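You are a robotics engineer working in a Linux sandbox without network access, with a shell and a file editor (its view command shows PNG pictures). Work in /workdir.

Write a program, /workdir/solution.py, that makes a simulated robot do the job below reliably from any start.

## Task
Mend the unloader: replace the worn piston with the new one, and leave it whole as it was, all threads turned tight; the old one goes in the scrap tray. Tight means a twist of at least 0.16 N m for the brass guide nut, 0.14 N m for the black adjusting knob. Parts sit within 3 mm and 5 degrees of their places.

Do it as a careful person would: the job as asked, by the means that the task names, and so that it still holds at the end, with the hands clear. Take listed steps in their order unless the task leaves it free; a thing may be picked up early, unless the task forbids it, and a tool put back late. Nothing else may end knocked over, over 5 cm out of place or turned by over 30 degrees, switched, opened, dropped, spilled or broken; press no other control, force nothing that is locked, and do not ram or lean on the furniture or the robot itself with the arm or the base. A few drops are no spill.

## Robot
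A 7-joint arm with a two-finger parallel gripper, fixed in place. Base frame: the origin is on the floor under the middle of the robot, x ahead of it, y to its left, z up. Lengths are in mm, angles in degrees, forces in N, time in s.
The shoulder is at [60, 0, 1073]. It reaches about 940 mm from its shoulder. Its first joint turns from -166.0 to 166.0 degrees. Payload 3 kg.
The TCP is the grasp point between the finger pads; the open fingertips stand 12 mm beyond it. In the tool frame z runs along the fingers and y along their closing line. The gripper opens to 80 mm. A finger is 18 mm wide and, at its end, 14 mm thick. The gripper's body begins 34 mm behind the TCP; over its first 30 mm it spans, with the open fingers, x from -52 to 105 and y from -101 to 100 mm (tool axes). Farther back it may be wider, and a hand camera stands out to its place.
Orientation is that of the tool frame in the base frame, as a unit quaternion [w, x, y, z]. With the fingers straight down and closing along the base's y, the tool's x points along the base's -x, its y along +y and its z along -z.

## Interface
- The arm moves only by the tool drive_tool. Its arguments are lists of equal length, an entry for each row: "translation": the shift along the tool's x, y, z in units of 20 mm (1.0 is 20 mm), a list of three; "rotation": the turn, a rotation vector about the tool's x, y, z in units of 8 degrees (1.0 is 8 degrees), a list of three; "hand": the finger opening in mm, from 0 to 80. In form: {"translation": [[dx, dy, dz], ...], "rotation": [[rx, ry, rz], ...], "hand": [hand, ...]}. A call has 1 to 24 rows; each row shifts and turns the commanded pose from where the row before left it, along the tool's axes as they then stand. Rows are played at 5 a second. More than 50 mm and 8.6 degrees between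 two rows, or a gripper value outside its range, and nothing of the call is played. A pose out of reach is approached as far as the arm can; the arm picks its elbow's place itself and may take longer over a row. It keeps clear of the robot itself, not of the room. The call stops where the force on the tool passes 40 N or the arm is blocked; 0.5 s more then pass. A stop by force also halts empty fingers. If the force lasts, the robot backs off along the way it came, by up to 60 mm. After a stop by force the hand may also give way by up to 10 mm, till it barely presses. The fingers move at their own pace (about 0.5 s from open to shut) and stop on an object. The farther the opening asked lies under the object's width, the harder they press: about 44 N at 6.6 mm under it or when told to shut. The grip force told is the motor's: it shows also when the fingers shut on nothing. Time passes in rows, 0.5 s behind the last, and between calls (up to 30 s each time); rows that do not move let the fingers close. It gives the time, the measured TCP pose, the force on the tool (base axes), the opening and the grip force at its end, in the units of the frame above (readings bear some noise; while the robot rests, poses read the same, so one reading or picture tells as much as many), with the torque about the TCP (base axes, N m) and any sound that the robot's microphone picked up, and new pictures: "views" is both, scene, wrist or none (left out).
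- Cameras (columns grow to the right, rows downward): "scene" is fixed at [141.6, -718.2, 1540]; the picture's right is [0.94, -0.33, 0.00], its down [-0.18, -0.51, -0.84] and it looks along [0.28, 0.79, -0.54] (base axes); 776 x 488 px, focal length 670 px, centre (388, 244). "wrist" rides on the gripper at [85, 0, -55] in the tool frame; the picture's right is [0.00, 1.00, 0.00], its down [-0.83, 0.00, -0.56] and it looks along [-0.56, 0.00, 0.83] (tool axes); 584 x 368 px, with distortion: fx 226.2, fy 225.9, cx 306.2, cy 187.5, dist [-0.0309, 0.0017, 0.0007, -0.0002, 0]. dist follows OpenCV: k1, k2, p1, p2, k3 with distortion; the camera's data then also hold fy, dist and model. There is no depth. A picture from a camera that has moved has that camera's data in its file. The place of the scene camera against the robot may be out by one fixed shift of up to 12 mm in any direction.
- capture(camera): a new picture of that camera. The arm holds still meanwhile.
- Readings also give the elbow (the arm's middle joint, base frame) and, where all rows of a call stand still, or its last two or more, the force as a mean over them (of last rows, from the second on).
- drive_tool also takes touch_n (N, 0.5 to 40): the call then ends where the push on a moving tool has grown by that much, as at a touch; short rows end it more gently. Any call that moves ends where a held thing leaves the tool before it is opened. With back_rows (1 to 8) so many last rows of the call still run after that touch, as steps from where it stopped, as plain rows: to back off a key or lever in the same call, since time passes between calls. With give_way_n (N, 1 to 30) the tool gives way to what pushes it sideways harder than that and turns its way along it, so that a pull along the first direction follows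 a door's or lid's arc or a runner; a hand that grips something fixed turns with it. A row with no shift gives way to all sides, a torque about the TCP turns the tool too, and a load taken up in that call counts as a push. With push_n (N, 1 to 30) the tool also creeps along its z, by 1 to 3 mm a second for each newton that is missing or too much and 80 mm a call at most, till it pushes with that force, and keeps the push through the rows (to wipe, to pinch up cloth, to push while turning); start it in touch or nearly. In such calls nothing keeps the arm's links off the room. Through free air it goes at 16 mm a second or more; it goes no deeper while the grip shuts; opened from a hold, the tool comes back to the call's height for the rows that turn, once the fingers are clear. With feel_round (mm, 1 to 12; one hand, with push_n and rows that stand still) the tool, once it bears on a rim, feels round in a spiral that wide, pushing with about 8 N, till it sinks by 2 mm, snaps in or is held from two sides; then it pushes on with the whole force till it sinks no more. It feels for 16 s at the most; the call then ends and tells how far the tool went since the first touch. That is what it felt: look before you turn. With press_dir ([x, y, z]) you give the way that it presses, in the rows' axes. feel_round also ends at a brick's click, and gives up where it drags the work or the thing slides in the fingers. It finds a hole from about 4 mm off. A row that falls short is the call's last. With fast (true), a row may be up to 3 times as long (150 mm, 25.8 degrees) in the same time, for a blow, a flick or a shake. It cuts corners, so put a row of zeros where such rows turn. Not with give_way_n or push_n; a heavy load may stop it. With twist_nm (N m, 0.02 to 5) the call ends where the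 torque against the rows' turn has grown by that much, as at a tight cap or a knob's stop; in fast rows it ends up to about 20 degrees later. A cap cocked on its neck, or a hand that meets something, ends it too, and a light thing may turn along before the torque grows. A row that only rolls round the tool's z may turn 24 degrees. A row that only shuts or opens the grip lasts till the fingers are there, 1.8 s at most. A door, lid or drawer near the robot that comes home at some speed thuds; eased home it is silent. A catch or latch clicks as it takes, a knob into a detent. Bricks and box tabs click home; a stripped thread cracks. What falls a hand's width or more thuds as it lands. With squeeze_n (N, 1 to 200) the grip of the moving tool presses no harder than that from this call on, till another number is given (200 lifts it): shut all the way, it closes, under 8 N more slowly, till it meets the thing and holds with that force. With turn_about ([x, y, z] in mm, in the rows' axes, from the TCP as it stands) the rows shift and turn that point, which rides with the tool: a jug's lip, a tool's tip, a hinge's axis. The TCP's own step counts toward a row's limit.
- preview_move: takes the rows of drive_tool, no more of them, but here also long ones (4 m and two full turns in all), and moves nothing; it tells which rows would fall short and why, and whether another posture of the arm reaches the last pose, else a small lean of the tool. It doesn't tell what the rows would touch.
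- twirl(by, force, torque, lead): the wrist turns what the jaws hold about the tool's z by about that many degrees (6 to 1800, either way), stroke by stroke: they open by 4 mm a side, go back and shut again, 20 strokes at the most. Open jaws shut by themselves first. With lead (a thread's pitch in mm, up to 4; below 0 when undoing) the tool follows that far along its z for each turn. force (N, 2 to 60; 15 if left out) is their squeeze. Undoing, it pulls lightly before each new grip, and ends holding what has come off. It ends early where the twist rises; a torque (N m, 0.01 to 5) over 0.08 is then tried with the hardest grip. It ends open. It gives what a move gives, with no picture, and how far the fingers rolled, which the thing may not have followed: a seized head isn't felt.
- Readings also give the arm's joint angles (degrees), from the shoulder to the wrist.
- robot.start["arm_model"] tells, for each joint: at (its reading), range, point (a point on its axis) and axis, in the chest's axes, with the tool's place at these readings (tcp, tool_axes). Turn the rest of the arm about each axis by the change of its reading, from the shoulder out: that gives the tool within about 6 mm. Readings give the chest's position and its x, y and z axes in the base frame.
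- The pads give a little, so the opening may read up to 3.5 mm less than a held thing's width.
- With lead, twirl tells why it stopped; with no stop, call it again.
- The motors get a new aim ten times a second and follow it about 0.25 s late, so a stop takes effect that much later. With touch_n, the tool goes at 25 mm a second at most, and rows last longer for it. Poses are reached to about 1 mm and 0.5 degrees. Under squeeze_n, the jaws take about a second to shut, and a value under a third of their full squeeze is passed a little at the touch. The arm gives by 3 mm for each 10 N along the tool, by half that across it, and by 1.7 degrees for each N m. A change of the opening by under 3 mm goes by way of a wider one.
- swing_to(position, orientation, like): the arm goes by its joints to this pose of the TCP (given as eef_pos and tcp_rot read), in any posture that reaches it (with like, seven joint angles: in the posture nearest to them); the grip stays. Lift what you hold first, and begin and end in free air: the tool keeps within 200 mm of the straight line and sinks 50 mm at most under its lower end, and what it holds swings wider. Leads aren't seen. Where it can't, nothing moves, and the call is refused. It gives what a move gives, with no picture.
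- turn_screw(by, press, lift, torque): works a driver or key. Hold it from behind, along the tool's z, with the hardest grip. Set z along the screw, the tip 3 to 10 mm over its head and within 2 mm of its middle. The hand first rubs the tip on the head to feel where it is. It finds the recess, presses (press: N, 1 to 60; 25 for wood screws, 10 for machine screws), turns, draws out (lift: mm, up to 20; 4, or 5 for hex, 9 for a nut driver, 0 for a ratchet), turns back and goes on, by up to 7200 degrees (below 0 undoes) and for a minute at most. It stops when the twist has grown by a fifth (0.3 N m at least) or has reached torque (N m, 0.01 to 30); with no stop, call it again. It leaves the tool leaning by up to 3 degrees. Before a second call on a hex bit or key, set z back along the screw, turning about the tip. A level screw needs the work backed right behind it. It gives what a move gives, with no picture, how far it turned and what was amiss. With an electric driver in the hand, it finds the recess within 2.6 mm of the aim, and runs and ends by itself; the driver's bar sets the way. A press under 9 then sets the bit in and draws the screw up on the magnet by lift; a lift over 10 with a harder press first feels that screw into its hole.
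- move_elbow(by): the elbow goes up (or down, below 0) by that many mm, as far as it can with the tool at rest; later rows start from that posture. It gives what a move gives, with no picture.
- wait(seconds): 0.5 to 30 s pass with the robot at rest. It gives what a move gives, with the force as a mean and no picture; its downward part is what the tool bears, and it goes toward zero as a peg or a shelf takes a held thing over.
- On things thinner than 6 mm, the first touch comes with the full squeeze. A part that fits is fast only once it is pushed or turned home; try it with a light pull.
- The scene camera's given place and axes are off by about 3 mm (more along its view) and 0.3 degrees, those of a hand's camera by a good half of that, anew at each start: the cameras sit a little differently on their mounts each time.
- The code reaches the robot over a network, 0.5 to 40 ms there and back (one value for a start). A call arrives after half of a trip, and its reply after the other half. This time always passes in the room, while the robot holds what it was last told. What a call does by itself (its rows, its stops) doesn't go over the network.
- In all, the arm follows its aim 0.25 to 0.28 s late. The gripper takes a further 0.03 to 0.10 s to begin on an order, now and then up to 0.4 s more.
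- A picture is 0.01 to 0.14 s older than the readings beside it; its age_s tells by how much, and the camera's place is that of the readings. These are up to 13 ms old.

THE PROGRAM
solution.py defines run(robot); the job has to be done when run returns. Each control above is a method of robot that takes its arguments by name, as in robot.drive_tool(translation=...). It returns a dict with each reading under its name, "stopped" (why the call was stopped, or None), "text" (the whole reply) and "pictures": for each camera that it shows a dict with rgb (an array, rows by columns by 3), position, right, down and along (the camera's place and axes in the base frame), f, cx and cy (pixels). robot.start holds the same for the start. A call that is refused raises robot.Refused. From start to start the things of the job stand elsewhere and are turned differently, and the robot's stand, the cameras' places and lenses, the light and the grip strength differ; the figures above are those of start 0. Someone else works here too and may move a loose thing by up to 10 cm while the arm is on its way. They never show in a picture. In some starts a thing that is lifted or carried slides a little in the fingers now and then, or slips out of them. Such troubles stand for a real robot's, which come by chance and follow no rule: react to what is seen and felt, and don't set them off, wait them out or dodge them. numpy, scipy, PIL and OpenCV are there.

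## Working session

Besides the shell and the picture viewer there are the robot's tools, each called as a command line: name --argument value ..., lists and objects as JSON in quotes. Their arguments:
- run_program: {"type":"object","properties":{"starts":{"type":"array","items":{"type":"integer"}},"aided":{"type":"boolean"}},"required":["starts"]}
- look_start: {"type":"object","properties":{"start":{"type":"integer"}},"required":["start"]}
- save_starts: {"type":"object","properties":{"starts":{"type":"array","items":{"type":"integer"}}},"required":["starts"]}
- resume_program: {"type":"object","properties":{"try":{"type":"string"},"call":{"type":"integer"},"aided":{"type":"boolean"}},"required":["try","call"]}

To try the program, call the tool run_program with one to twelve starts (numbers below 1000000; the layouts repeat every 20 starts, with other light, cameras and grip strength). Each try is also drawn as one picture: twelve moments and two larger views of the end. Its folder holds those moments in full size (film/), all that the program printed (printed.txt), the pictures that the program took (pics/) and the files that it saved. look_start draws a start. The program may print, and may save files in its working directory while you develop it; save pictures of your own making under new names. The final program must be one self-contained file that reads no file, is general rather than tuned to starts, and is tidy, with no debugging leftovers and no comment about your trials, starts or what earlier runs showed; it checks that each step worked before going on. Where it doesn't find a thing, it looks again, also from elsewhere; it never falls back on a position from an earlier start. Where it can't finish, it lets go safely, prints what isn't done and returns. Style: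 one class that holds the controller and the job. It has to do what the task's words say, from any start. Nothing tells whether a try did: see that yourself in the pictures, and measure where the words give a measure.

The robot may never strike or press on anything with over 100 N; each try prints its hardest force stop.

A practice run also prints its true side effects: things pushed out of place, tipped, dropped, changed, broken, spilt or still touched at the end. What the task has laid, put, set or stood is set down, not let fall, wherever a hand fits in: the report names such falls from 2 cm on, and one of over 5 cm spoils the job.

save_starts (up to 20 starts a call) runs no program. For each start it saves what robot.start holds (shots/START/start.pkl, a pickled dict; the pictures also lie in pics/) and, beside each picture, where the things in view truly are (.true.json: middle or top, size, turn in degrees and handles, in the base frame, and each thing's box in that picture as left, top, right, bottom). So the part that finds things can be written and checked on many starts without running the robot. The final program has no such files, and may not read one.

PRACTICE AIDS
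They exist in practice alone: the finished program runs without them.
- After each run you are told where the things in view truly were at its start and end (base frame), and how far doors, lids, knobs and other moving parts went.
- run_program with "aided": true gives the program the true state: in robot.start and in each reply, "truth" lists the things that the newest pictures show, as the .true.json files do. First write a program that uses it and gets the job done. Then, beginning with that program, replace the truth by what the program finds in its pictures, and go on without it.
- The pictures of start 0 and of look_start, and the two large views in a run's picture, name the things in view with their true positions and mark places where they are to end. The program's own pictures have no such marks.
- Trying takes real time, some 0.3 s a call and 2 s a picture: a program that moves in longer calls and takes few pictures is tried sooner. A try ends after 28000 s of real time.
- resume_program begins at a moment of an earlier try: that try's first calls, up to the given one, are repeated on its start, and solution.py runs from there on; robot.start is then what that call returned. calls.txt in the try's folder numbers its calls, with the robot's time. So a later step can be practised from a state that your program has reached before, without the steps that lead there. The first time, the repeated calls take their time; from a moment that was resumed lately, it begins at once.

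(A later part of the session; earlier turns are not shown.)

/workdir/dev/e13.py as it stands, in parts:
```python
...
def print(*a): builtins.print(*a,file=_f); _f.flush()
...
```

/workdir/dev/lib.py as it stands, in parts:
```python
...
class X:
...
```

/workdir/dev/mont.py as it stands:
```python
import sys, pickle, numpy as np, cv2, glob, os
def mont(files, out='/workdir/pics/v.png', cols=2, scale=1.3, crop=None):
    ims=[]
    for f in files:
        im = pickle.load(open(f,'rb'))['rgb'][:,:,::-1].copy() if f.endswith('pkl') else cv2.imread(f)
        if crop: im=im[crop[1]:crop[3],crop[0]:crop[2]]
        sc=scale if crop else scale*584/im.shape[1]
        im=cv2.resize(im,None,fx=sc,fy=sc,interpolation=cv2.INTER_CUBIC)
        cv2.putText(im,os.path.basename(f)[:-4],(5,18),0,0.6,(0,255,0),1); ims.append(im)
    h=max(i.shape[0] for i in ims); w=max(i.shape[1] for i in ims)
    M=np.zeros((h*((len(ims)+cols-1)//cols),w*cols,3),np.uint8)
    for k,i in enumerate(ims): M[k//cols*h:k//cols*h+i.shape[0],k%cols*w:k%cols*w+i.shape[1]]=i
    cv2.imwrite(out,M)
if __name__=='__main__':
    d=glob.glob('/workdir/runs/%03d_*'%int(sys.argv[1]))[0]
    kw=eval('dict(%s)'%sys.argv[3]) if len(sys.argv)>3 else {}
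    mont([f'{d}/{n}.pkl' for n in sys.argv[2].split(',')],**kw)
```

View /workdir/pics/v.png

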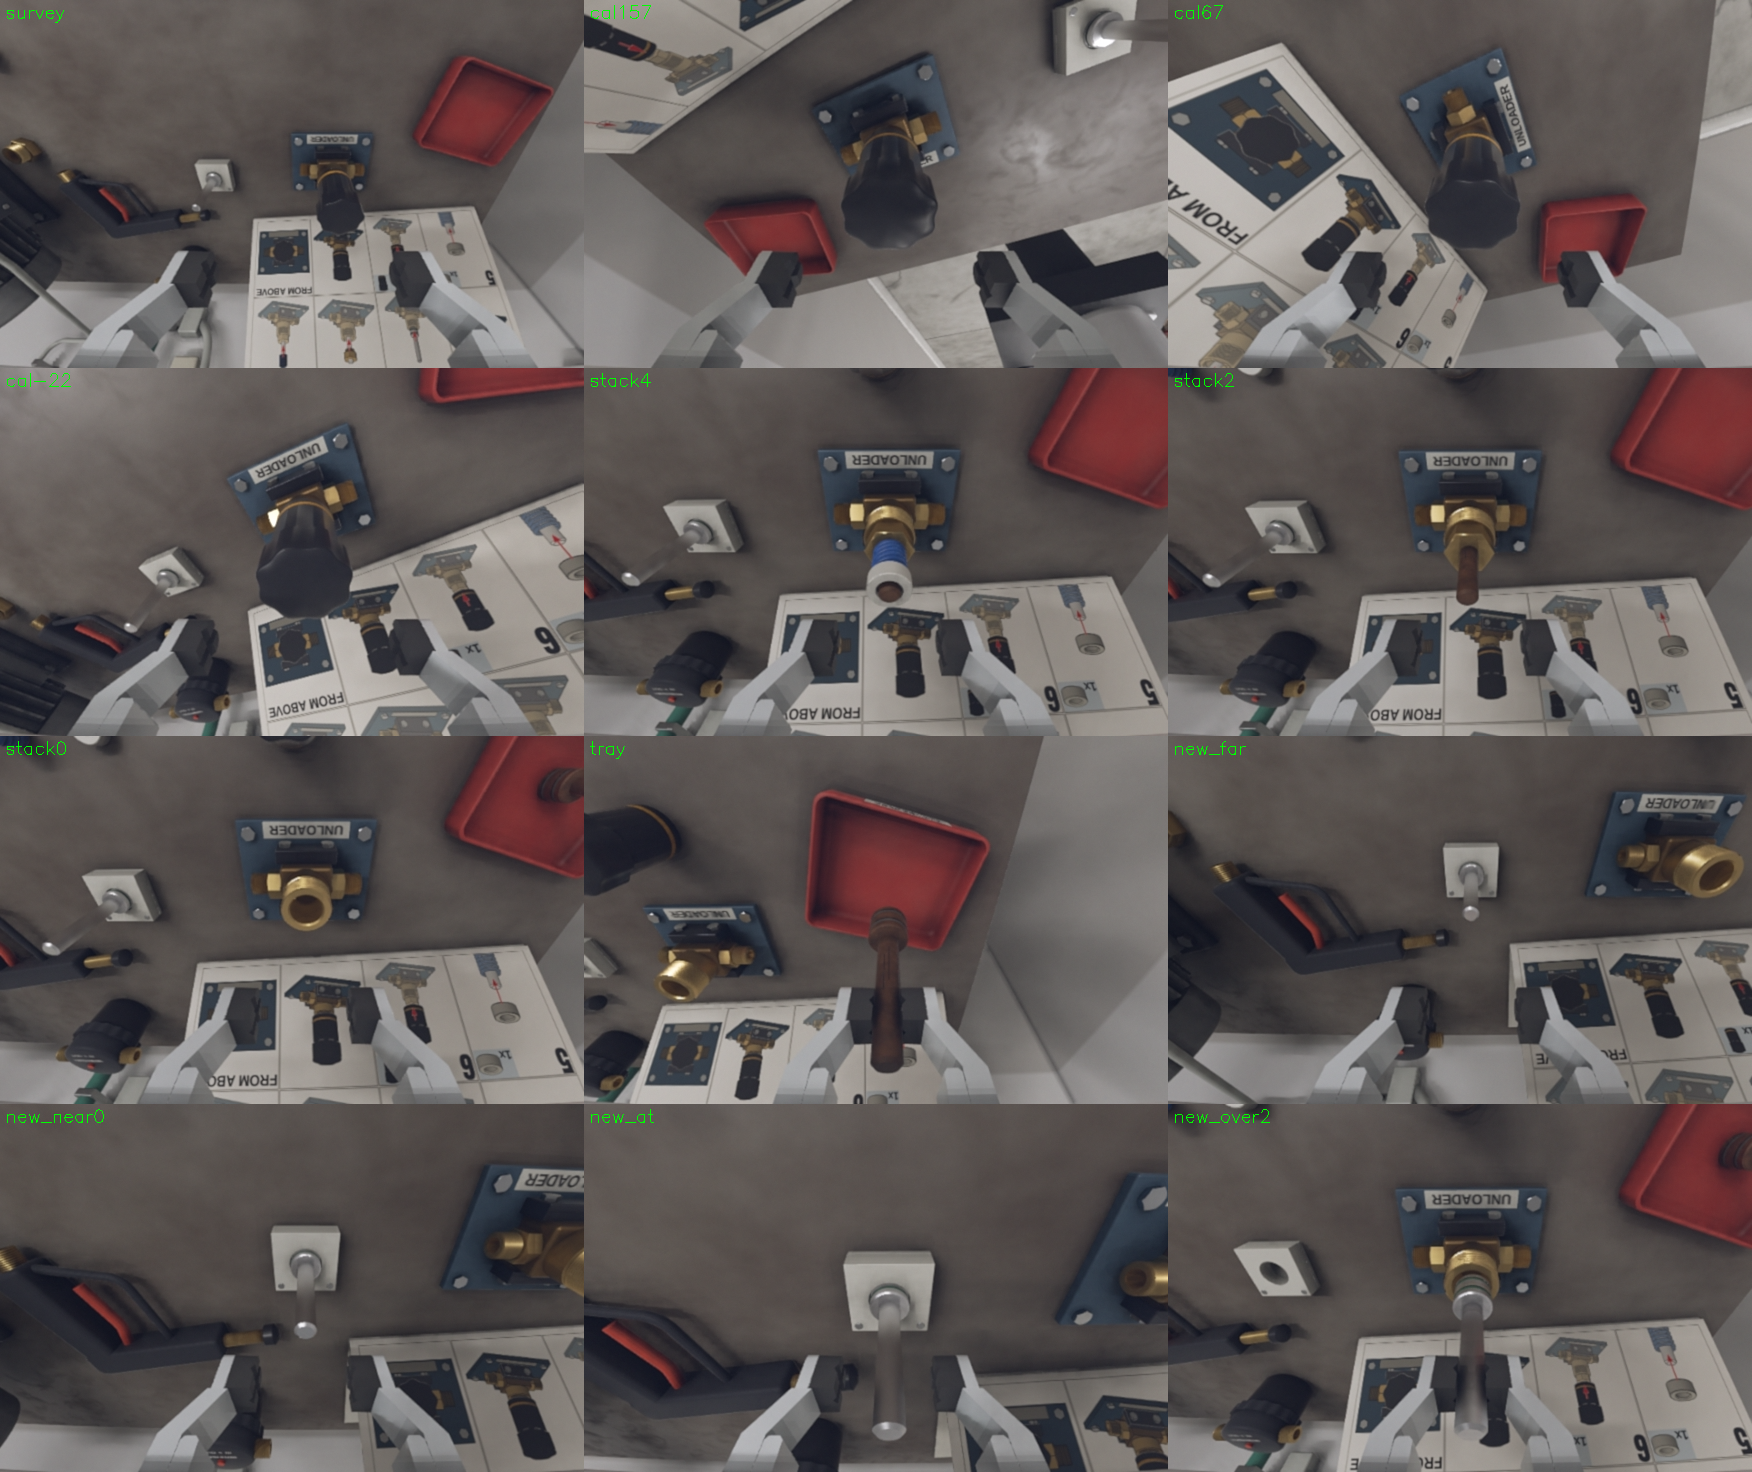

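```bash
cd /workdir; python3 -c "
import sys; sys.path.insert(0,'dev')
from mont import mont
d='runs/016_start3/'
mont([d+n+'.pkl' for n in 'nut_far,nut_near0,nut_at,nut_lift,nut_over2,spring_near0,spring_lift,collar_near0,collar_lift,knob_far,knob_near0,knob_lift'.split(',')],cols=3,scale=1.0)
"
```

```text
(no output)
```

View /workdir/pics/v.png

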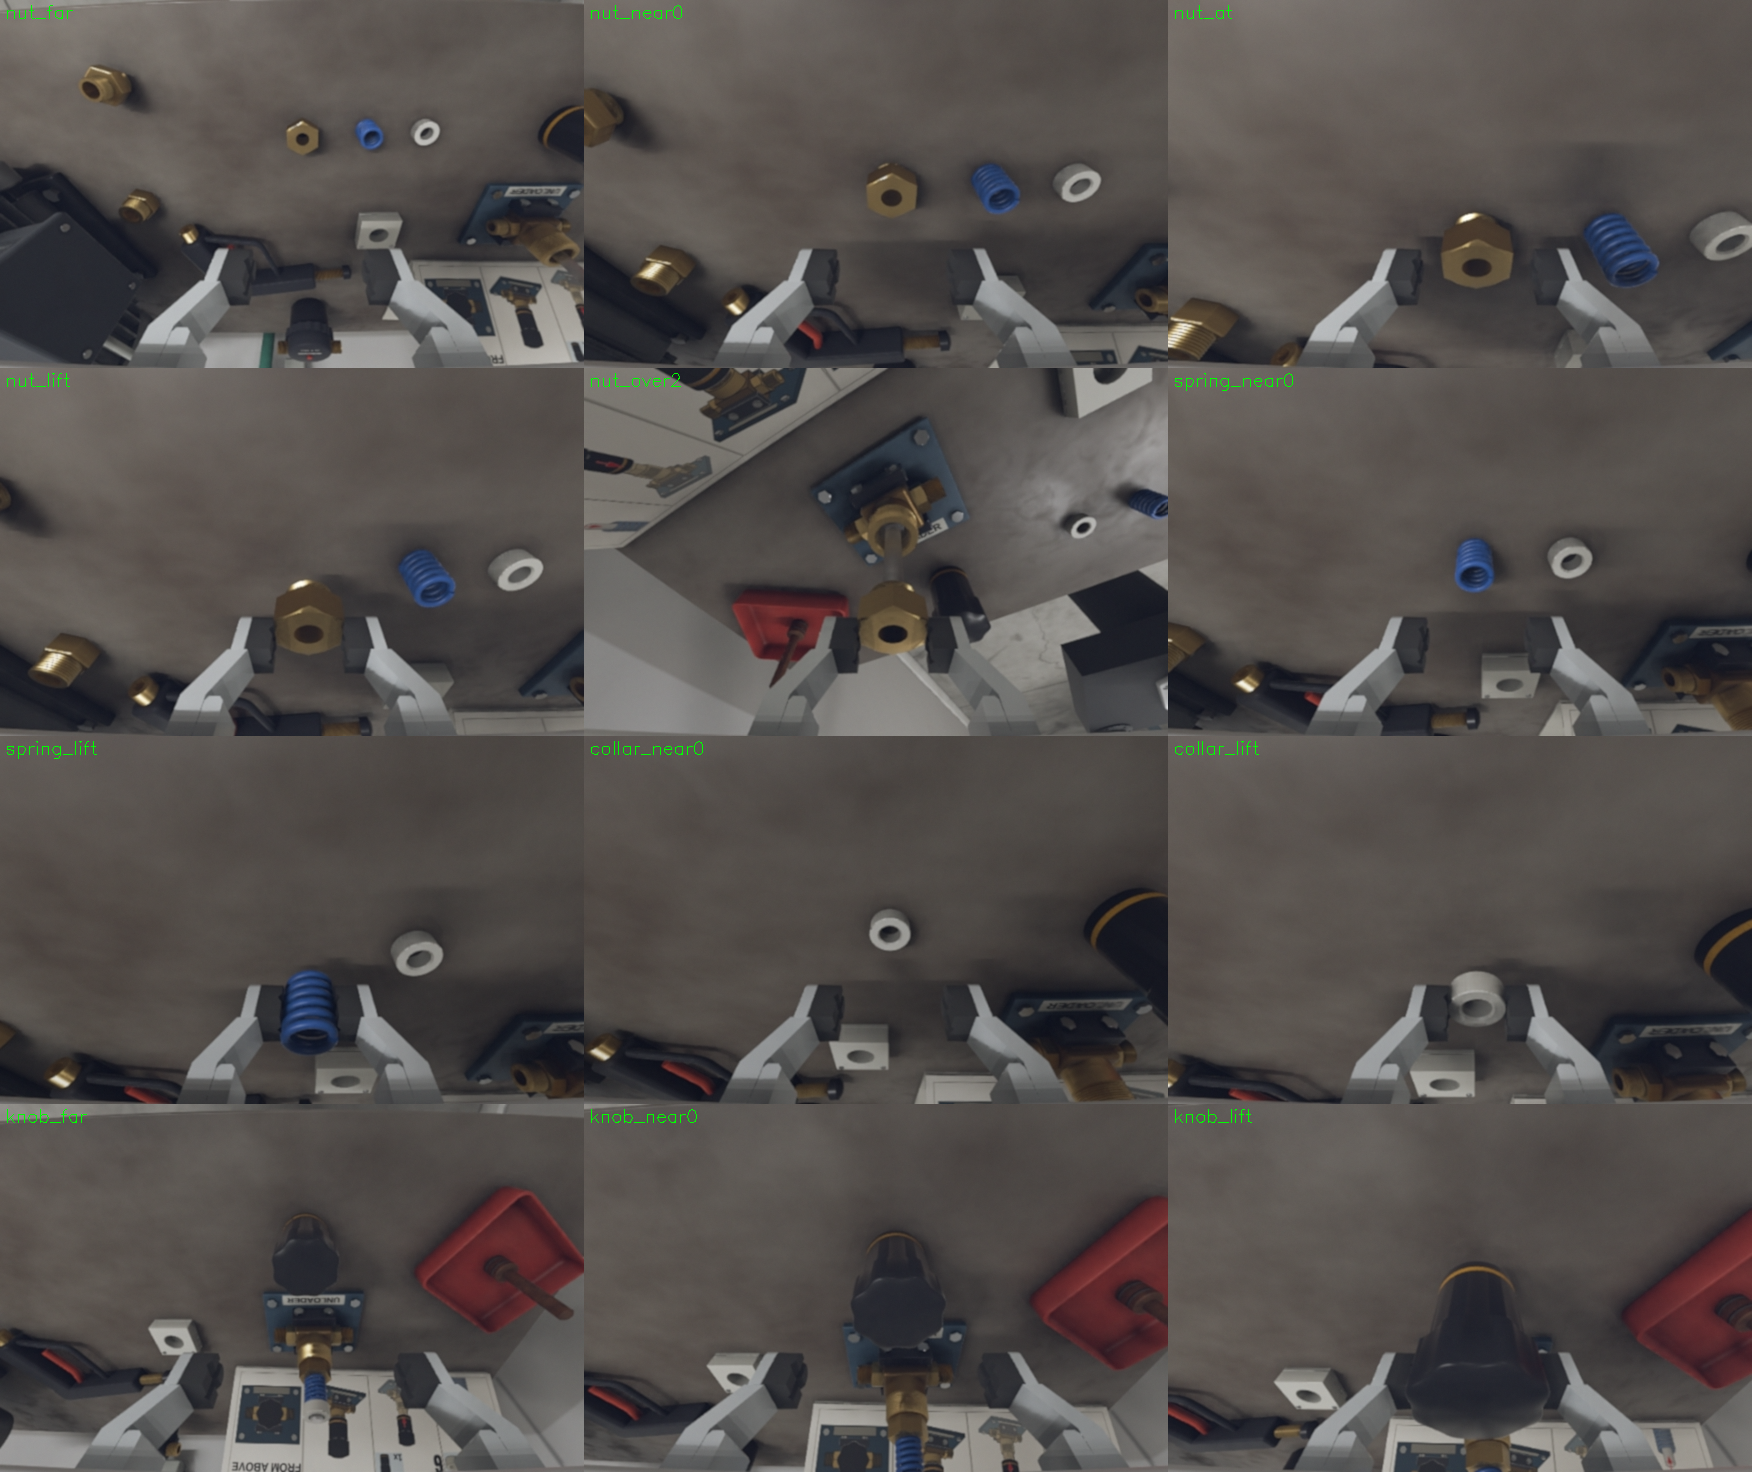

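```bash
cd /workdir; python3 -c "
import pickle,pprint
d=pickle.load(open('runs/016_start3/nut_far.pkl','rb'))
d['rgb']=d['rgb'].shape
pprint.pprint(d,width=200)
s=pickle.load(open('shots/3/start.pkl','rb'))
for k in s['pictures']: s['pictures'][k]['rgb']=None
pprint.pprint(s,width=200)
"; cat runs/016_start3/log.txt | cut -c1-260
```

```text
{'R': array([[-0.999966  ,  0.00799379,  0.00202395],
       [ 0.00800579,  0.99995   ,  0.00599184],
       [-0.00197595,  0.00600784, -0.99998   ]]),
 'age_s': 0.042,
 'along': array([ 0.5638,  0.0026, -0.8259]),
 'cx': 306.2,
 'cy': 187.5,
 'dist': array([-0.0309,  0.0017,  0.0007, -0.0002,  0.    ]),
 'down': array([ 0.8259, -0.0086,  0.5637]),
 'f': 226.2,
 'fy': 225.9,
 'model': 'radial',
 'p': array([470.9,  64.3, 896.9]),
 'position': array([385.4,  65. , 951.7]),
 'rgb': (368, 584, 3),
 'right': array([0.0056, 1.    , 0.007 ]),
 'truth': [{'centre': [591.0, 350.0, 808.0], 'foot_top_z': [762.0, 854.0], 'name': 'new piston', 'size': [24.0, 24.0, 92.0], 'tilt': 0, 'yaw': -90.0},
           {'centre': [469.0, 127.0, 736.0], 'foot_top_z': [722.0, 750.0], 'name': 'blue spring', 'size': [22.0, 21.0, 28.0], 'tilt': 0, 'yaw': -89.0},
           {'centre': [471.0, 188.0, 727.0], 'foot_top_z': [722.0, 733.0], 'name': 'white thrust collar', 'size': [25.0, 24.0, 11.0], 'tilt': 0, 'yaw': -90.0},
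           {'centre': [471.0, 61.0, 733.0], 'foot_top_z': [722.0, 745.0], 'name': 'brass guide nut', 'size': [35.0, 30.0, 23.0], 'tilt': 0, 'yaw': 120.0},
           {'centre': [466.0, 341.0, 761.0], 'foot_top_z': [722.0, 801.0], 'name': 'black adjusting knob', 'size': [55.0, 55.0, 79.0], 'tilt': 0, 'yaw': 112.0},
           {'name': 'scrap', 'size': [134.0, 114.0], 'top': [500.0, 554.0, 726.0], 'yaw': -124.0},
           {'centre': [420.0, -112.0, 739.0], 'foot_top_z': [722.0, 757.0], 'name': 'brass hose nipple', 'size': [35.0, 30.0, 35.0], 'tilt': 0, 'yaw': -50.0},
           {'centre': [560.0, -144.0, 737.0], 'foot_top_z': [722.0, 752.0], 'name': 'brass hose union', 'size': [39.0, 34.0, 30.0], 'tilt': 0, 'yaw': -110.0},
           {'centre': [653.0, 13.0, 738.0], 'foot_top_z': [722.0, 754.0], 'name': 'black spray gun', 'size': [223.0, 149.0, 32.0], 'tilt': 0, 'yaw': -80.0},
           {'centre': [820.0, 67.0, 766.0], 'foot_top_z': [722.0, 809.0], 'name': 'black filter housing', 'size': [106.0, 82.0, 88.0], 'tilt': 0, 'yaw': -90.0}],
 'w': 49.4}
{'arm_model': {'at': [57.85, -3.51, 1.12, 122.66, 0.08, 60.84, 58.92],
               'axis': [[0.0, 0.0, 1.0], [-0.8467, 0.5321, 0.0], [-0.0326, -0.0518, 0.9981], [-0.8569, 0.5155, -0.0012], [0.4507, 0.748, -0.4872], [-0.8566, 0.516, 0.0], [0.0, 0.0, -1.0]],
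               'point': [[60.0, 0.0, 0.0], [60.0, 0.0, 0.0], [49.7, -16.4, 315.4], [92.1, 54.2, 320.5], [285.8, 375.9, 205.4], [285.8, 375.9, 205.4], [331.3, 451.3, 98.4]],
               'range': [[-164.0, 164.0], [-99.0, 99.0], [-164.0, 164.0], [6.0, 174.0], [-164.0, 164.0], [-33.0, 179.0], [-209.0, 119.0]],
               'slides': [False, False, False, False, False, False, False],
               'tcp': [331.3, 451.3, -1.6],
               'tool_axes': [[-1.0, -0.0002, 0.0], [-0.0002, 1.0, 0.0], [0.0, 0.0, -1.0]]},
 'chest axes': [[1.0, 0.0, 0.0], [0.0, 1.0, 0.0], [0.0, 0.0, 1.0]],
 'chest position': [0.1, 0.0, 1073.1],
 'eef_pos': [331.3, 451.3, 1071.5],
 'elbow': [89.3, 51.6, 1391.3],
 'finger_force': 0.0,
 'force': [-0.6, -0.1, -0.3],
 'gripper_width': 79.8,
 'joint angles': [57.8, -3.5, 1.1, 122.7, 0.1, 60.8, 58.9],
 'pictures': {'scene': {'age_s': 0.064,
                        'along': array([ 0.3047,  0.547 , -0.7797]),
                        'cx': 388.0,
                        'cy': 244.0,
                        'down': array([-0.3794, -0.6811, -0.6262]),
                        'f': 670.4,
                        'position': array([ 243.1,  -31.2, 1517.2]),
                        'rgb': None,
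                        'right': array([ 0.8736, -0.4866,  0.    ])},
              'wrist': {'age_s': 0.055,
                        'along': array([ 5.624e-01,  6.000e-04, -8.268e-01]),
                        'cx': 306.2,
                        'cy': 187.5,
                        'dist': array([-0.0309,  0.0017,  0.0007, -0.0002,  0.    ]),
                        'down': array([0.8268, 0.0009, 0.5624]),
                        'f': 226.2,
                        'fy': 225.9,
                        'model': 'radial',
                        'position': array([ 245.9,  451.8, 1126.5]),
                        'rgb': None,
                        'right': array([-0.001,  1.   , -0.   ])}},
 'stopped': None,
 'tcp_rot': [0.0, 0.0, 1.0, 0.0],
 'text': 'time_s: 0.0\n'
         'eef_pos: [331.3, 451.3, 1071.5]\n'
         'tcp_rot: [0.0, 0.0, 1.0, 0.0]\n'
         'force: [-0.6, -0.1, -0.3]\n'
         'torque: [-0.02, 0.03, 0.03]\n'
         'gripper_width: 79.8\n'
         'finger_force: 0.0\n'
         'joint angles: [57.8, -3.5, 1.1, 122.7, 0.1, 60.8, 58.9]\n'
         'elbow: [89.3, 51.6, 1391.3]\n'
         'chest position: [0.1, 0.0, 1073.1]\n'
         'chest axes: [[1.0, 0.0, 0.0], [0.0, 1.0, 0.0], [0.0, 0.0, 1.0]]',
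 'time_s': 0.0,
 'torque': [-0.02, 0.03, 0.03]}
  snap survey  new[610,160,772] y-90 t0 [726,818] knob[590,350,823] y-90 t0 [784,863] scrap[500,554,726] y-124 tNone None
axis [-0.1   0.05] 50.4 850.1
axis [-0.1  -0.05] 50.7 851.4
axis [0.   0.05] 50.7 852.0
axis [0.15 0.1 ] 50.6 853.1
axis [-0.05 -0.1 ] 50.5 853.7
[rel] t=68 p=[589.7,350.2,856.6] y=162.9 l=0.1,-0.1 F=[2.7,0.7,-0.4] T=[0.09,-0.13,0.0] w=50.6 g=38   knob[590,350,829] y-85 t0 [790,869]
[rel] t=70 p=[589.5,350.9,862.3] y=162.9 l=-0.1,-0.3 F=[0.2,0.0,-0.8] T=[0.02,-0.03,0.0] w=50.6 g=38   knob[589,351,835] y-85 t1 [795,875]
[rel] t=73 p=[590.3,349.8,937.3] y=162.8 l=-0.1,-0.3 F=[0.2,-0.9,-1.0] T=[-0.01,-0.03,0.0] w=50.6 g=38   knob[590,350,910] y-85 t1 [870,950]
  snap knob_up  spring[590,350,825] y-90 t0 [811,839] collar[590,350,845] y-90 t0 [839,850] nut[590,350,800] y-90 t0 [788,811]
  snap knob_low  knob[466,342,772] y112 t0 [733,812]
[set] t=82 p=[466.2,340.3,788.9] y=-0.3 l=0.0,0.1 F=[0.1,1.0,0.0] T=[-0.04,0.03,-0.01] w=50.6 g=38 stopped in row 11: TOUCH  knob[466,340,762] y112 t0 [722,801]
[free] t=83 p=[466.3,340.3,788.9] y=-0.3 l=0.0,0.1 F=[0.06,0.01,0.47] T=[0.01,-0.01,0.01] w=80.1 g=0   knob[466,341,761] y112 t0 [722,801]
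  snap knob_parked  old[590,350,808] y-90 t0 [762,854]
[hold collar] t=90 p=[590.1,350.2,852.4] y=0.2 l=0.1,0.1 F=[-0.14,0.21,-0.23] T=[0.0,-0.03,0.01] w=24.3 g=22  
[rel] t=91 p=[588.6,349.6,880.4] y=0.2 l=0.1,0.1 F=[-0.2,-0.2,-0.2] T=[-0.01,0.02,0.0] w=24.3 g=22   collar[588,350,873] y-90 t0 [867,878] old[591,350,808] y-90 t0 [762,854]
  snap collar_low  collar[468,192,738] y-90 t0 [733,744]
[set] t=97 p=[471.4,187.5,735.3] y=-0.3 l=0.0,0.0 F=[-0.5,-0.1,-0.7] T=[-0.04,-0.01,0.01] w=24.3 g=22 stopped in row 11: TOUCH  collar[471,188,728] y-90 t0 [722,733]
[free] t=99 p=[471.4,187.5,735.3] y=-0.3 l=0.0,0.0 F=[-0.28,0.02,0.08] T=[0.02,-0.01,0.01] w=45.3 g=0   collar[471,188,727] y-90 t0 [722,733]
[hold spring] t=109 p=[590.0,349.9,829.7] y=-0.3 l=0.0,0.2 F=[0.13,-0.25,0.3] T=[-0.02,0.0,-0.01] w=22.0 g=23  
[rel] t=111 p=[589.1,349.1,883.8] y=-0.3 l=0.0,0.2 F=[0.2,0.5,-0.2] T=[0.01,0.0,-0.01] w=22.0 g=22   spring[589,349,879] y-90 t0 [865,893]
  snap spring_low  spring[471,126,750] y-89 t0 [736,764]
[set] t=118 p=[469.3,126.3,740.7] y=0.3 l=-0.2,0.1 F=[-0.4,-0.9,-0.3] T=[0.01,0.01,-0.02] w=22.0 g=22 stopped in row 11: TOUCH  spring[469,127,736] y-89 t0 [722,750]
[free] t=119 p=[469.4,126.3,740.6] y=0.3 l=-0.2,0.1 F=[0.15,-0.23,0.05] T=[0.0,0.03,-0.02] w=45.4 g=0  
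[palm] t=126 p=[592.7,351.9,819.8] y=-30.3 l=-0.1,-0.1 F=[-0.2,0.1,0.4] T=[-0.02,-0.04,-0.04] w=45.4 g=0 stopped in row 7: TOUCH 
axis [0.1  0.05] 29.1 821.6
axis [0.  0.2] 29.3 821.6
axis [0.  0.1] 29.4 821.3
axis [0.05 0.05] 29.1 822.4
axis [-0.1  -0.05] 29.4 821.8
[rel] t=178 p=[589.6,349.9,823.7] y=154.8 l=0.1,0.1 F=[1.1,-0.3,-0.1] T=[-0.01,-0.04,0.0] w=29.3 g=38   nut[590,350,806] y-85 t0 [794,817] old[590,350,808] y-90 t0 [762,854]
[rel] t=180 p=[590.4,350.2,830.0] y=154.8 l=0.0,-0.0 F=[-0.4,0.3,-0.5] T=[-0.01,-0.03,-0.02] w=29.3 g=38   nut[590,350,812] y-85 t0 [801,824]
[rel] t=183 p=[591.4,349.4,898.4] y=155.2 l=0.1,0.1 F=[0.2,0.2,0.7] T=[0.05,0.01,-0.01] w=29.2 g=38   nut[591,350,881] y-85 t0 [869,892]
  snap nut_low  nut[472,59,745] y120 t0 [733,756]
[set] t=192 p=[470.7,60.7,751.3] y=-0.3 l=0.1,-0.0 F=[-0.4,0.3,0.5] T=[-0.03,0.05,0.01] w=29.2 g=38 stopped in row 11: TOUCH  nut[471,61,734] y120 t0 [722,745]
[free] t=193 p=[470.1,59.7,751.1] y=-0.3 l=0.1,-0.0 F=[-0.26,0.07,-0.08] T=[0.04,-0.03,0.03] w=50.4 g=0   nut[471,61,733] y120 t0 [722,745]
[hold old] t=201 p=[590.1,350.3,836.3] y=0.2 l=-0.1,-0.1 F=[-0.04,-0.23,-0.29] T=[0.01,0.01,0.0] w=11.6 g=38  
[rel] t=203 p=[591.3,350.6,883.1] y=0.2 l=-0.2,-0.1 F=[-0.6,0.5,-1.4] T=[0.0,0.01,-0.01] w=11.6 g=38   old[591,351,855] y-90 t0 [809,901]
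  snap tray  old[502,552,853] y-90 t0 [807,899]
  snap old_low  old[499,555,783] y-90 t0 [737,829]
[set] t=210 p=[498.8,557.2,800.1] y=0.1 l=0.0,-0.1 F=[0.7,0.1,-0.6] T=[-0.01,0.05,-0.04] w=11.6 g=38 stopped in row 11: TOUCH  old[499,557,772] y-90 t0 [726,818]
[free] t=212 p=[499.2,556.0,800.4] y=0.1 l=0.0,-0.1 F=[-0.14,-0.07,-0.1] T=[-0.03,0.01,0.02] w=39.6 g=0  
[hold new] t=226 p=[609.2,159.6,801.0] y=-0.2 l=0.3,-0.0 F=[0.06,0.38,0.09] T=[-0.04,0.02,-0.02] w=11.6 g=38  
  snap new_lift  new[610,161,802] y-90 t0 [756,848]
  snap new_over  new[590,348,852] y-90 t1 [806,898]
[over5] t=235 p=[590.6,350.3,870.3] y=0.1 l=0.2,-0.2 F=[-2.0,0.0,-1.0] T=[-0.01,0.03,-0.01] w=11.6 g=38   new[591,350,841] y-90 t0 [795,887]
  snap new_over2  new[591,350,842] y-90 t0 [795,888]
[rel] t=237 p=[588.9,350.9,859.6] y=0.1 l=0.2,-0.2 F=[-0.2,0.2,-1.2] T=[-0.01,0.03,0.0] w=11.6 g=38   new[590,351,831] y-90 t0 [785,877]
[rel] t=239 p=[590.4,349.8,836.9] y=0.1 l=0.2,-0.2 F=[0.0,0.0,1.3] T=[-0.04,0.03,-0.02] w=11.6 g=38 stopped in row 9: TOUCH  new[591,350,808] y-90 t0 [762,854]
[free] t=240 p=[590.4,349.8,836.9] y=0.1 l=0.2,-0.2 F=[-0.45,-0.23,0.08] T=[-0.02,0.0,0.02] w=39.7 g=0  
[hold nut] t=252 p=[470.8,60.7,752.1] y=0.0 l=0.2,0.0 F=[-0.29,-0.21,0.27] T=[0.0,-0.01,0.01] w=29.6 g=37   nut[471,61,734] y120 t0 [722,745]
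  snap nut_lift  nut[470,59,762] y120 t0 [751,774]
  snap nut_over  nut[593,348,878] y-90 t0 [866,890]
[over5] t=264 p=[589.4,350.7,886.7] y=150.1 l=0.4,0.1 F=[0.7,-0.5,-1.2] T=[0.03,-0.01,0.02] w=29.6 g=38   nut[590,351,868] y-90 t1 [856,880]
[rel] t=267 p=[590.2,350.5,875.1] y=150.0 l=0.4,0.1 F=[-0.2,0.9,-1.2] T=[0.0,0.02,0.0] w=29.6 g=37   nut[590,350,856] y-90 t1 [845,868]
[rel] t=271 p=[590.3,350.5,825.1] y=150.0 l=0.4,0.1 F=[-0.5,0.0,-0.3] T=[-0.02,-0.03,0.03] w=29.6 g=38 stopped in row 18: TOUCH  nut[591,350,806] y-90 t1 [795,818]
[rel] t=274 p=[590.3,350.0,822.1] y=-30.5 l=0.3,-0.2 F=[-2.7,-0.2,2.9] T=[-0.04,0.08,0.04] w=29.5 g=38   new[590,350,808] y-90 t0 [762,854] nut[590,350,803] y90 t0 [792,815]
[rel] t=316 p=[589.7,350.2,820.1] y=-0.3 l=0.0,0.1 F=[-0.7,-1.2,0.2] T=[0.04,-0.05,0.0] w=29.2 g=38   nut[590,350,800] y-60 t0 [788,811]
[rel] t=318 p=[589.7,350.3,820.0] y=-22.0 l=0.0,0.2 F=[0.0,0.2,-2.1] T=[0.02,-0.01,-0.02] w=29.2 g=38   nut[590,350,800] y-82 t0 [788,811]
[rel] t=324 p=[589.8,350.4,820.0] y=-37.7 l=0.0,0.0 F=[-1.8,-2.9,-3.8] T=[0.03,-0.09,0.23] w=29.2 g=37   nut[590,350,800] y-97 t0 [788,811]
[tight] t=324 p=[589.8,350.4,820.0] y=-37.7 l=0.0,0.0 F=[-1.68,-2.2,-3.18] T=[0.07,-0.07,0.22] w=29.2 g=38  
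[free] t=327 p=[589.8,350.4,819.8] y=-38.1 l=0.0,0.1 F=[-0.21,-0.15,0.23] T=[0.03,0.0,-0.01] w=44.4 g=0  
[hold spring] t=339 p=[469.4,127.1,739.3] y=0.0 l=0.1,0.0 F=[-0.12,-0.1,0.19] T=[-0.01,0.0,0.0] w=22.0 g=22  
  snap spring_lift  spring[469,127,765] y-89 t0 [751,779]
  snap spring_over  spring[593,351,884] y-89 t0 [870,898]
[over5] t=351 p=[589.9,350.1,875.3] y=0.0 l=0.1,0.0 F=[-0.5,0.6,0.2] T=[0.03,-0.02,-0.02] w=22.0 g=22   spring[590,350,872] y-89 t0 [858,886]
[rel] t=353 p=[589.7,349.5,864.2] y=0.0 l=0.1,0.0 F=[0.9,0.0,-0.8] T=[0.01,0.02,0.01] w=22.0 g=22   spring[589,350,861] y-89 t0 [847,875]
[rel] t=356 p=[589.7,349.6,828.4] y=0.0 l=0.1,0.0 F=[-0.4,-0.3,0.5] T=[-0.02,-0.03,0.0] w=22.0 g=22 stopped in row 14: TOUCH  spring[589,350,825] y-89 t0 [811,839]
[free] t=357 p=[589.7,349.6,828.3] y=0.0 l=0.1,0.0 F=[-0.17,-0.01,-0.17] T=[0.01,-0.02,-0.02] w=45.1 g=0  
[hold collar] t=366 p=[471.2,188.2,736.3] y=-0.0 l=-0.2,0.3 F=[-0.03,-0.07,-0.07] T=[0.02,0.01,-0.01] w=24.4 g=22   collar[471,188,728] y-90 t0 [722,733]
  snap collar_lift  collar[470,187,758] y-90 t0 [752,763]
  snap collar_over  collar[592,352,874] y-91 t1 [868,880]
[over5] t=378 p=[589.8,349.5,870.6] y=-0.1 l=-0.1,-0.3 F=[0.3,-2.2,0.5] T=[0.0,0.0,-0.01] w=24.4 g=22   collar[590,349,862] y-90 t1 [856,867]
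[rel] t=380 p=[588.3,349.4,858.4] y=-0.1 l=-0.1,-0.3 F=[-0.2,-0.7,-0.2] T=[-0.03,-0.02,0.0] w=24.4 g=22   new[590,350,808] y-89 t1 [762,854] collar[588,349,850] y-90 t1 [844,855]
[rel] t=381 p=[588.6,349.2,853.2] y=-0.1 l=-0.1,-0.3 F=[0.9,-0.8,-0.6] T=[-0.01,0.02,0.02] w=24.4 g=23 stopped in row 4: TOUCH  collar[588,349,845] y-90 t0 [839,850]
[free] t=382 p=[588.6,349.2,853.2] y=-0.1 l=-0.1,-0.3 F=[-0.31,0.06,0.22] T=[0.01,0.02,0.0] w=45.3 g=0   new[590,350,808] y-89 t0 [762,854] collar[591,350,845] y-91 t0 [839,850]
[hold knob] t=393 p=[466.5,341.7,788.7] y=-0.6 l=0.1,-0.1 F=[-0.07,-0.1,0.49] T=[0.02,0.02,-0.01] w=50.3 g=38   knob[466,342,762] y112 t0 [722,801]
  snap knob_lift  knob[467,342,792] y112 t0 [752,832]
  snap knob_over  knob[590,349,910] y-90 t0 [871,950]
[over5] t=406 p=[590.6,348.8,925.2] y=157.4 l=-0.1,0.2 F=[0.0,-0.3,-0.1] T=[0.0,-0.02,0.0] w=50.3 g=38   knob[591,349,898] y-90 t0 [859,938]
[rel] t=408 p=[590.7,349.1,912.7] y=157.4 l=-0.1,0.2 F=[-0.2,-0.6,-1.0] T=[0.01,-0.01,-0.02] w=50.3 g=38   knob[591,349,886] y-90 t0 [846,925]
[rel] t=413 p=[589.8,350.0,855.2] y=157.5 l=-0.1,0.2 F=[-1.1,-0.2,-0.5] T=[0.02,0.03,-0.04] w=50.3 g=37 stopped in row 21: TOUCH  knob[590,350,828] y-90 t0 [788,868]
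[rel] t=416 p=[590.4,349.9,854.4] y=-22.6 l=0.1,-0.2 F=[-1.4,-0.3,4.6] T=[0.01,0.09,0.04] w=50.3 g=38   knob[590,350,827] y90 t0 [788,867]
[rel] t=460 p=[590.4,350.1,849.4] y=6.9 l=-0.2,0.2 F=[0.9,-2.5,-0.6] T=[0.2,0.2,0.0] w=50.6 g=38   knob[590,350,824] y-62 t0 [784,863]
[rel] t=462 p=[590.4,349.9,849.3] y=-14.7 l=-0.2,0.3 F=[3.2,-3.7,-0.1] T=[0.44,0.1,0.19] w=50.6 g=38   knob[590,350,824] y-83 t0 [784,863]
[None] t=465 p=[590.2,349.9,849.3] y=-22.4 l=-0.2,0.0 F=[-0.2,-1.0,0.4] T=[-0.02,0.02,0.03] w=50.3 g=38 stopped in row 15: the torque grew by the amount asked; the commanded pose is now the measured one  knob[590,350,824] y-90 t0 [784,863]
[rel] t=465 p=[590.2,349.9,849.3] y=-22.4 l=-0.2,0.0 F=[-0.2,-1.0,0.4] T=[-0.02,0.02,0.03] w=50.3 g=38 stopped in row 15: the torque grew by the amount asked; the commanded pose is now the measured one 
[tight] t=466 p=[590.2,349.9,849.3] y=-22.4 l=-0.2,0.0 F=[0.28,-0.69,-0.12] T=[-0.01,0.03,-0.04] w=50.3 g=37   knob[590,350,823] y-90 t0 [784,863]
[free] t=467 p=[590.2,349.9,849.3] y=-22.4 l=-0.2,0.0 F=[0.06,0.03,-0.05] T=[0.02,-0.01,0.0] w=65.8 g=0  
```

```bash
cd /workdir; cat > dev/ortho.py <<'E'
import pickle, numpy as np, cv2, glob
def proj(c,P):
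    d=np.asarray(P,float)-c['position']; z=d@c['along']; x=d@c['right']/z; y=d@c['down']/z
    k1,k2,p1,p2,k3=c.get('dist',[0]*5); r=x*x+y*y; s=1+k1*r+k2*r*r
    return np.stack([c['f']*(x*s+2*p1*x*y+p2*(r+2*x*x))+c['cx'], c.get('fy',c['f'])*(y*s+p1*(r+2*y*y)+2*p2*x*y)+c['cy']],-1)
def ortho(c,o,ex,ey,h,s,grid=10):
    u=np.arange(-h*s,h*s+1)/s; X,Y=np.meshgrid(u,u)
    P=np.array(o,float)+X[...,None]*np.array(ex)+Y[...,None]*np.array(ey)
    q=proj(c,P).astype(np.float32)
    im=cv2.remap(c['rgb'][:,:,::-1],q[...,0]-.5,q[...,1]-.5,cv2.INTER_CUBIC)
    im=(255*(im/255.)**.6).astype(np.uint8)
    for g in range(-h//grid*grid,h+1,grid):
        for g2 in range(-h//grid*grid,h+1,grid):
            cv2.circle(im,(int((g+h)*s),int((g2+h)*s)),2 if g==0 or g2==0 else 1,(0,255,0),-1)
    return im
def L(run,n): return pickle.load(open(glob.glob(f'/workdir/runs/{run}/{n}.pkl')[0],'rb'))
def T(c,name): return [t for t in c['truth'] if name in t['name']][0]
def tile(ims,cols,out='/workdir/pics/v.png'):
    h=max(i.shape[0] for i in ims); w=max(i.shape[1] for i in ims)
    M=np.zeros((h*((len(ims)+cols-1)//cols),w*cols,3),np.uint8)
    for k,i in enumerate(ims): M[k//cols*h:k//cols*h+i.shape[0],k%cols*w:k%cols*w+i.shape[1]]=i
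    cv2.imwrite(out,M)
E
python3 -c "
import sys; sys.path.insert(0,'dev')
from ortho import *
r='016_start2'
k=T(L(r,'survey'),'knob')['centre']; print(k)
ex,ey=(0,1,0),(1,0,0)
ims=[ortho(L(r,n),[k[0],k[1],728],ex,ey,70,4) for n in ('stack0','cal157','cal67','new_far')]
ims+=[ortho(L(r,n),[k[0],k[1],862],ex,ey,35,8) for n in ('cal157','cal-22')]
tile(ims,3)
"
```

```text
[590.0, 250.0, 823.0]
```

View /workdir/pics/v.png

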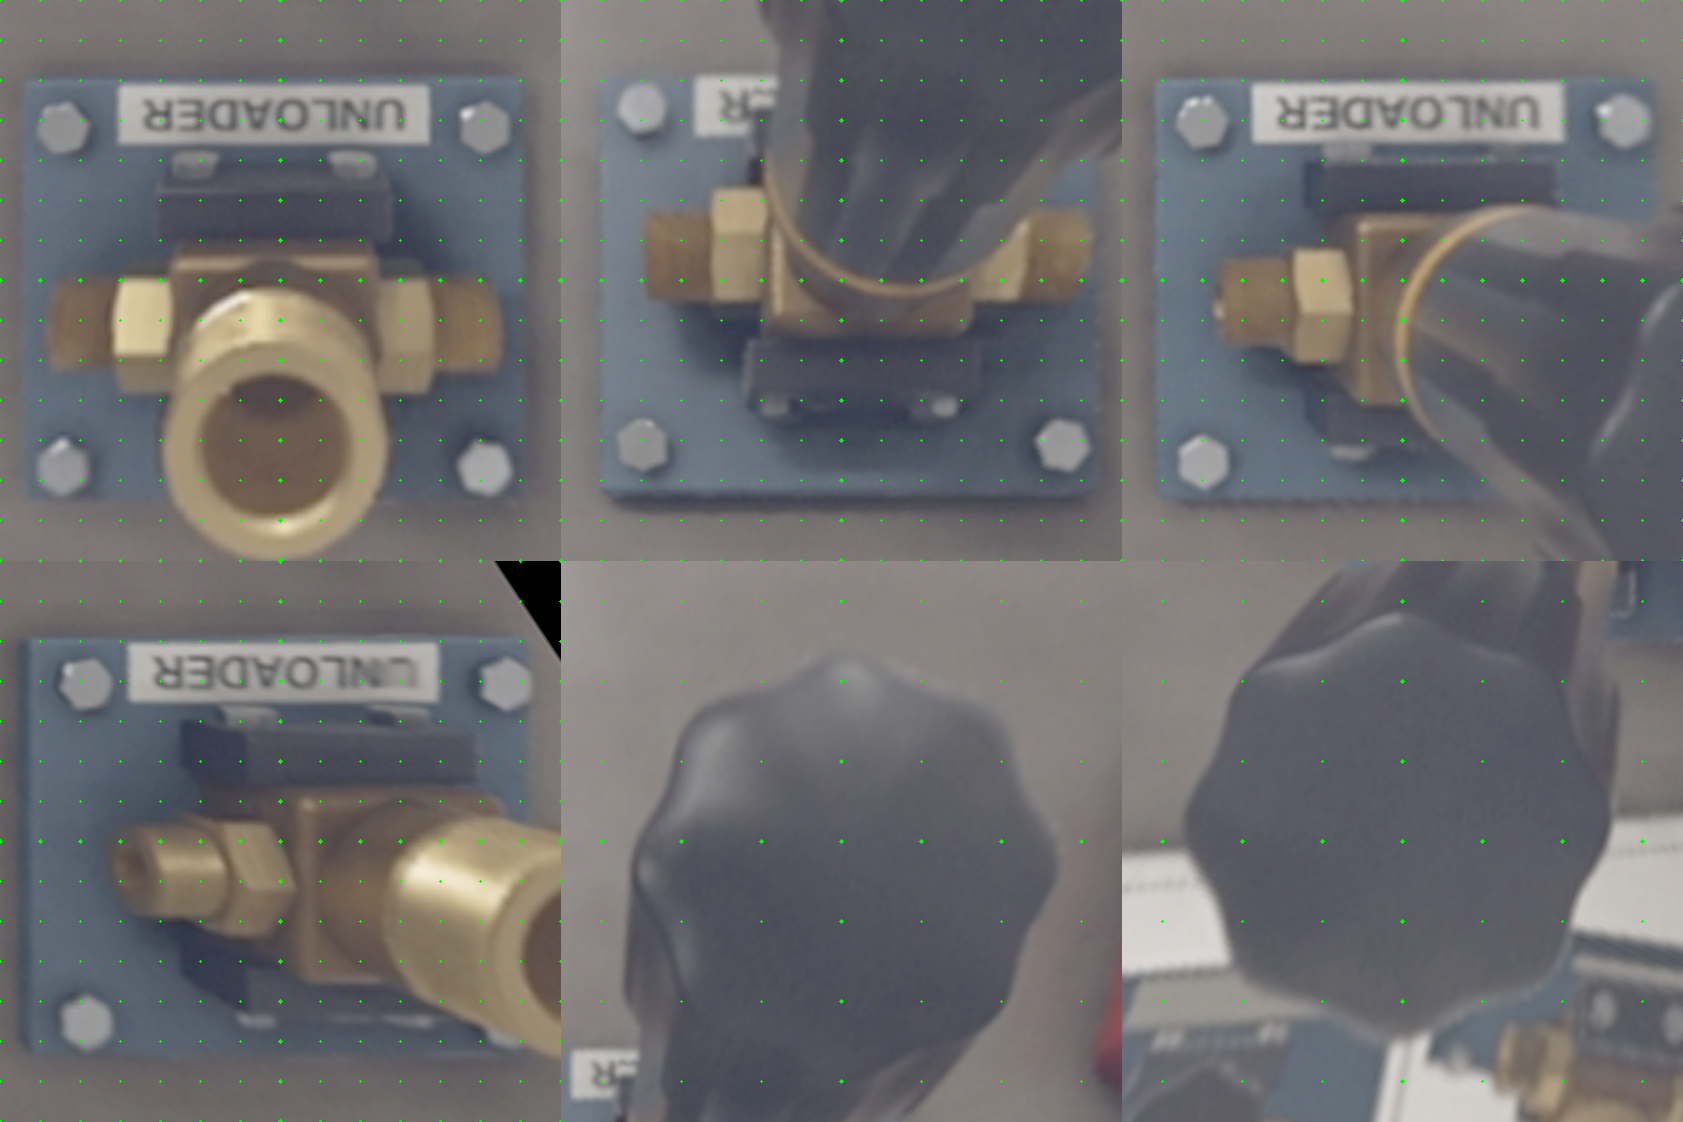

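```bash
cd /workdir; python3 -c "
import sys; sys.path.insert(0,'dev')
from ortho import *
def crop(r,n,cx,cy,h,s):
    c=L(r,n); im=c['rgb'][cy-h:cy+h,cx-h:cx+h,::-1]; im=cv2.resize(im,(560,560),interpolation=cv2.INTER_CUBIC); return (255*(im/255.)**.6).astype(np.uint8)
def at(r,n,name,h):
    c=L(r,n); q=proj(c,T(c,name)['centre']); return crop(r,n,int(np.clip(q[0],h,584-h)),int(np.clip(q[1],h,368-h)),h,4)
r='016_start2'
ims=[at(r,'knob_lift','knob',110),at(r,'tray','knob',80),at(r,'collar_far','knob',70),at(r,'new_lift','new',100),at('016_start7','lost_w2','new',70),at(r,'old_low','worn',100)]
tile(ims,3)
"; cat runs/016_start7/log.txt | tail -8 | cut -c1-330; tail -8 runs/015_start0/printed.txt | cut -c1-330
```

```text
[free] t=194 p=[596.3,447.7,799.3] y=0.0 l=0.2,0.2 F=[-0.1,-0.27,0.29] T=[-0.01,0.0,-0.01] w=39.2 g=0  
[hold new] t=204 p=[710.4,59.8,800.3] y=0.0 l=0.1,0.2 F=[-0.22,0.02,0.0] T=[0.01,0.01,-0.03] w=11.5 g=44  
  snap new_lift  new[710,60,802] y-90 t0 [756,848]
!!SLIDE new (array([ 0.5 , -0.51, 27.6 ]), 0) -> [-73.98 -37.05 149.55] 95
[slide] t=207 p=[691.8,250.2,881.4] y=-0.1 l=0.1,-0.0 F=[1.2,0.2,0.5] T=[0.0,0.06,-0.01] w=0.0 g=34 heard: thud  new[766,213,732] y-15 t95 [712,752]
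[LOST] t=210 p=[691.0,250.3,882.0] y=0.0 l=0.0,-0.1 F=[-0.27,-0.07,-0.02] T=[0.01,0.02,-0.04] w=0.0 g=35  
[go0] t=211 p=[689.3,251.1,930.8] y=0.0 l=-0.1,-0.1 F=[0.6,0.4,-0.3] T=[0.03,-0.01,0.0] w=79.9 g=0  
[go0] t=212 p=[596.9,167.0,958.7] y=0.0 l=0.2,0.2 F=[-0.1,-0.4,0.2] T=[0.03,-0.01,0.02] w=79.9 g=0  
[slide] t=364 p=[475.4,190.7,936.6] y=12.6 l=-0.3,-0.0 F=[-0.6,0.0,0.0] T=[0.0,-0.02,0.02] w=5.6 g=0 stopped in row 3: the held thing left the tool; the commanded pose is now the measured one  knob[476,212,764] y105 t4 [722,806]
[None] t=364 p=[475.4,190.7,936.6] y=12.6 l=-0.3,-0.0 F=[-0.6,0.0,0.0] T=[0.0,-0.02,0.02] w=5.6 g=0 stopped in row 3: the held thing left the tool; the commanded pose is now the measured one 
  snap knob_over  knob[476,212,763] y105 t3 [722,805]
!!SLIDE knob (array([ -6.27,  20.54, 172.58]), 4) -> [-110.13   35.63  164.43] 0
[slide] t=369 p=[590.5,199.8,925.4] y=157.9 l=-0.0,-0.1 F=[0.1,-0.8,0.8] T=[0.01,-0.02,-0.01] w=0.0 g=11   knob[475,208,761] y105 t0 [722,801]
[LOST] t=371 p=[590.2,199.8,925.2] y=157.6 l=-0.0,-0.1 F=[-0.21,0.09,-0.13] T=[0.0,0.02,0.0] w=0.0 g=10  
[go0] t=373 p=[590.2,199.4,930.1] y=157.6 l=-0.0,-0.1 F=[0.3,-0.5,0.5] T=[-0.03,-0.01,-0.03] w=79.8 g=0  
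[go0] t=378 p=[499.5,121.2,959.9] y=-0.2 l=0.3,0.2 F=[-0.1,0.5,0.3] T=[-0.04,-0.01,0.01] w=79.8 g=0  
```

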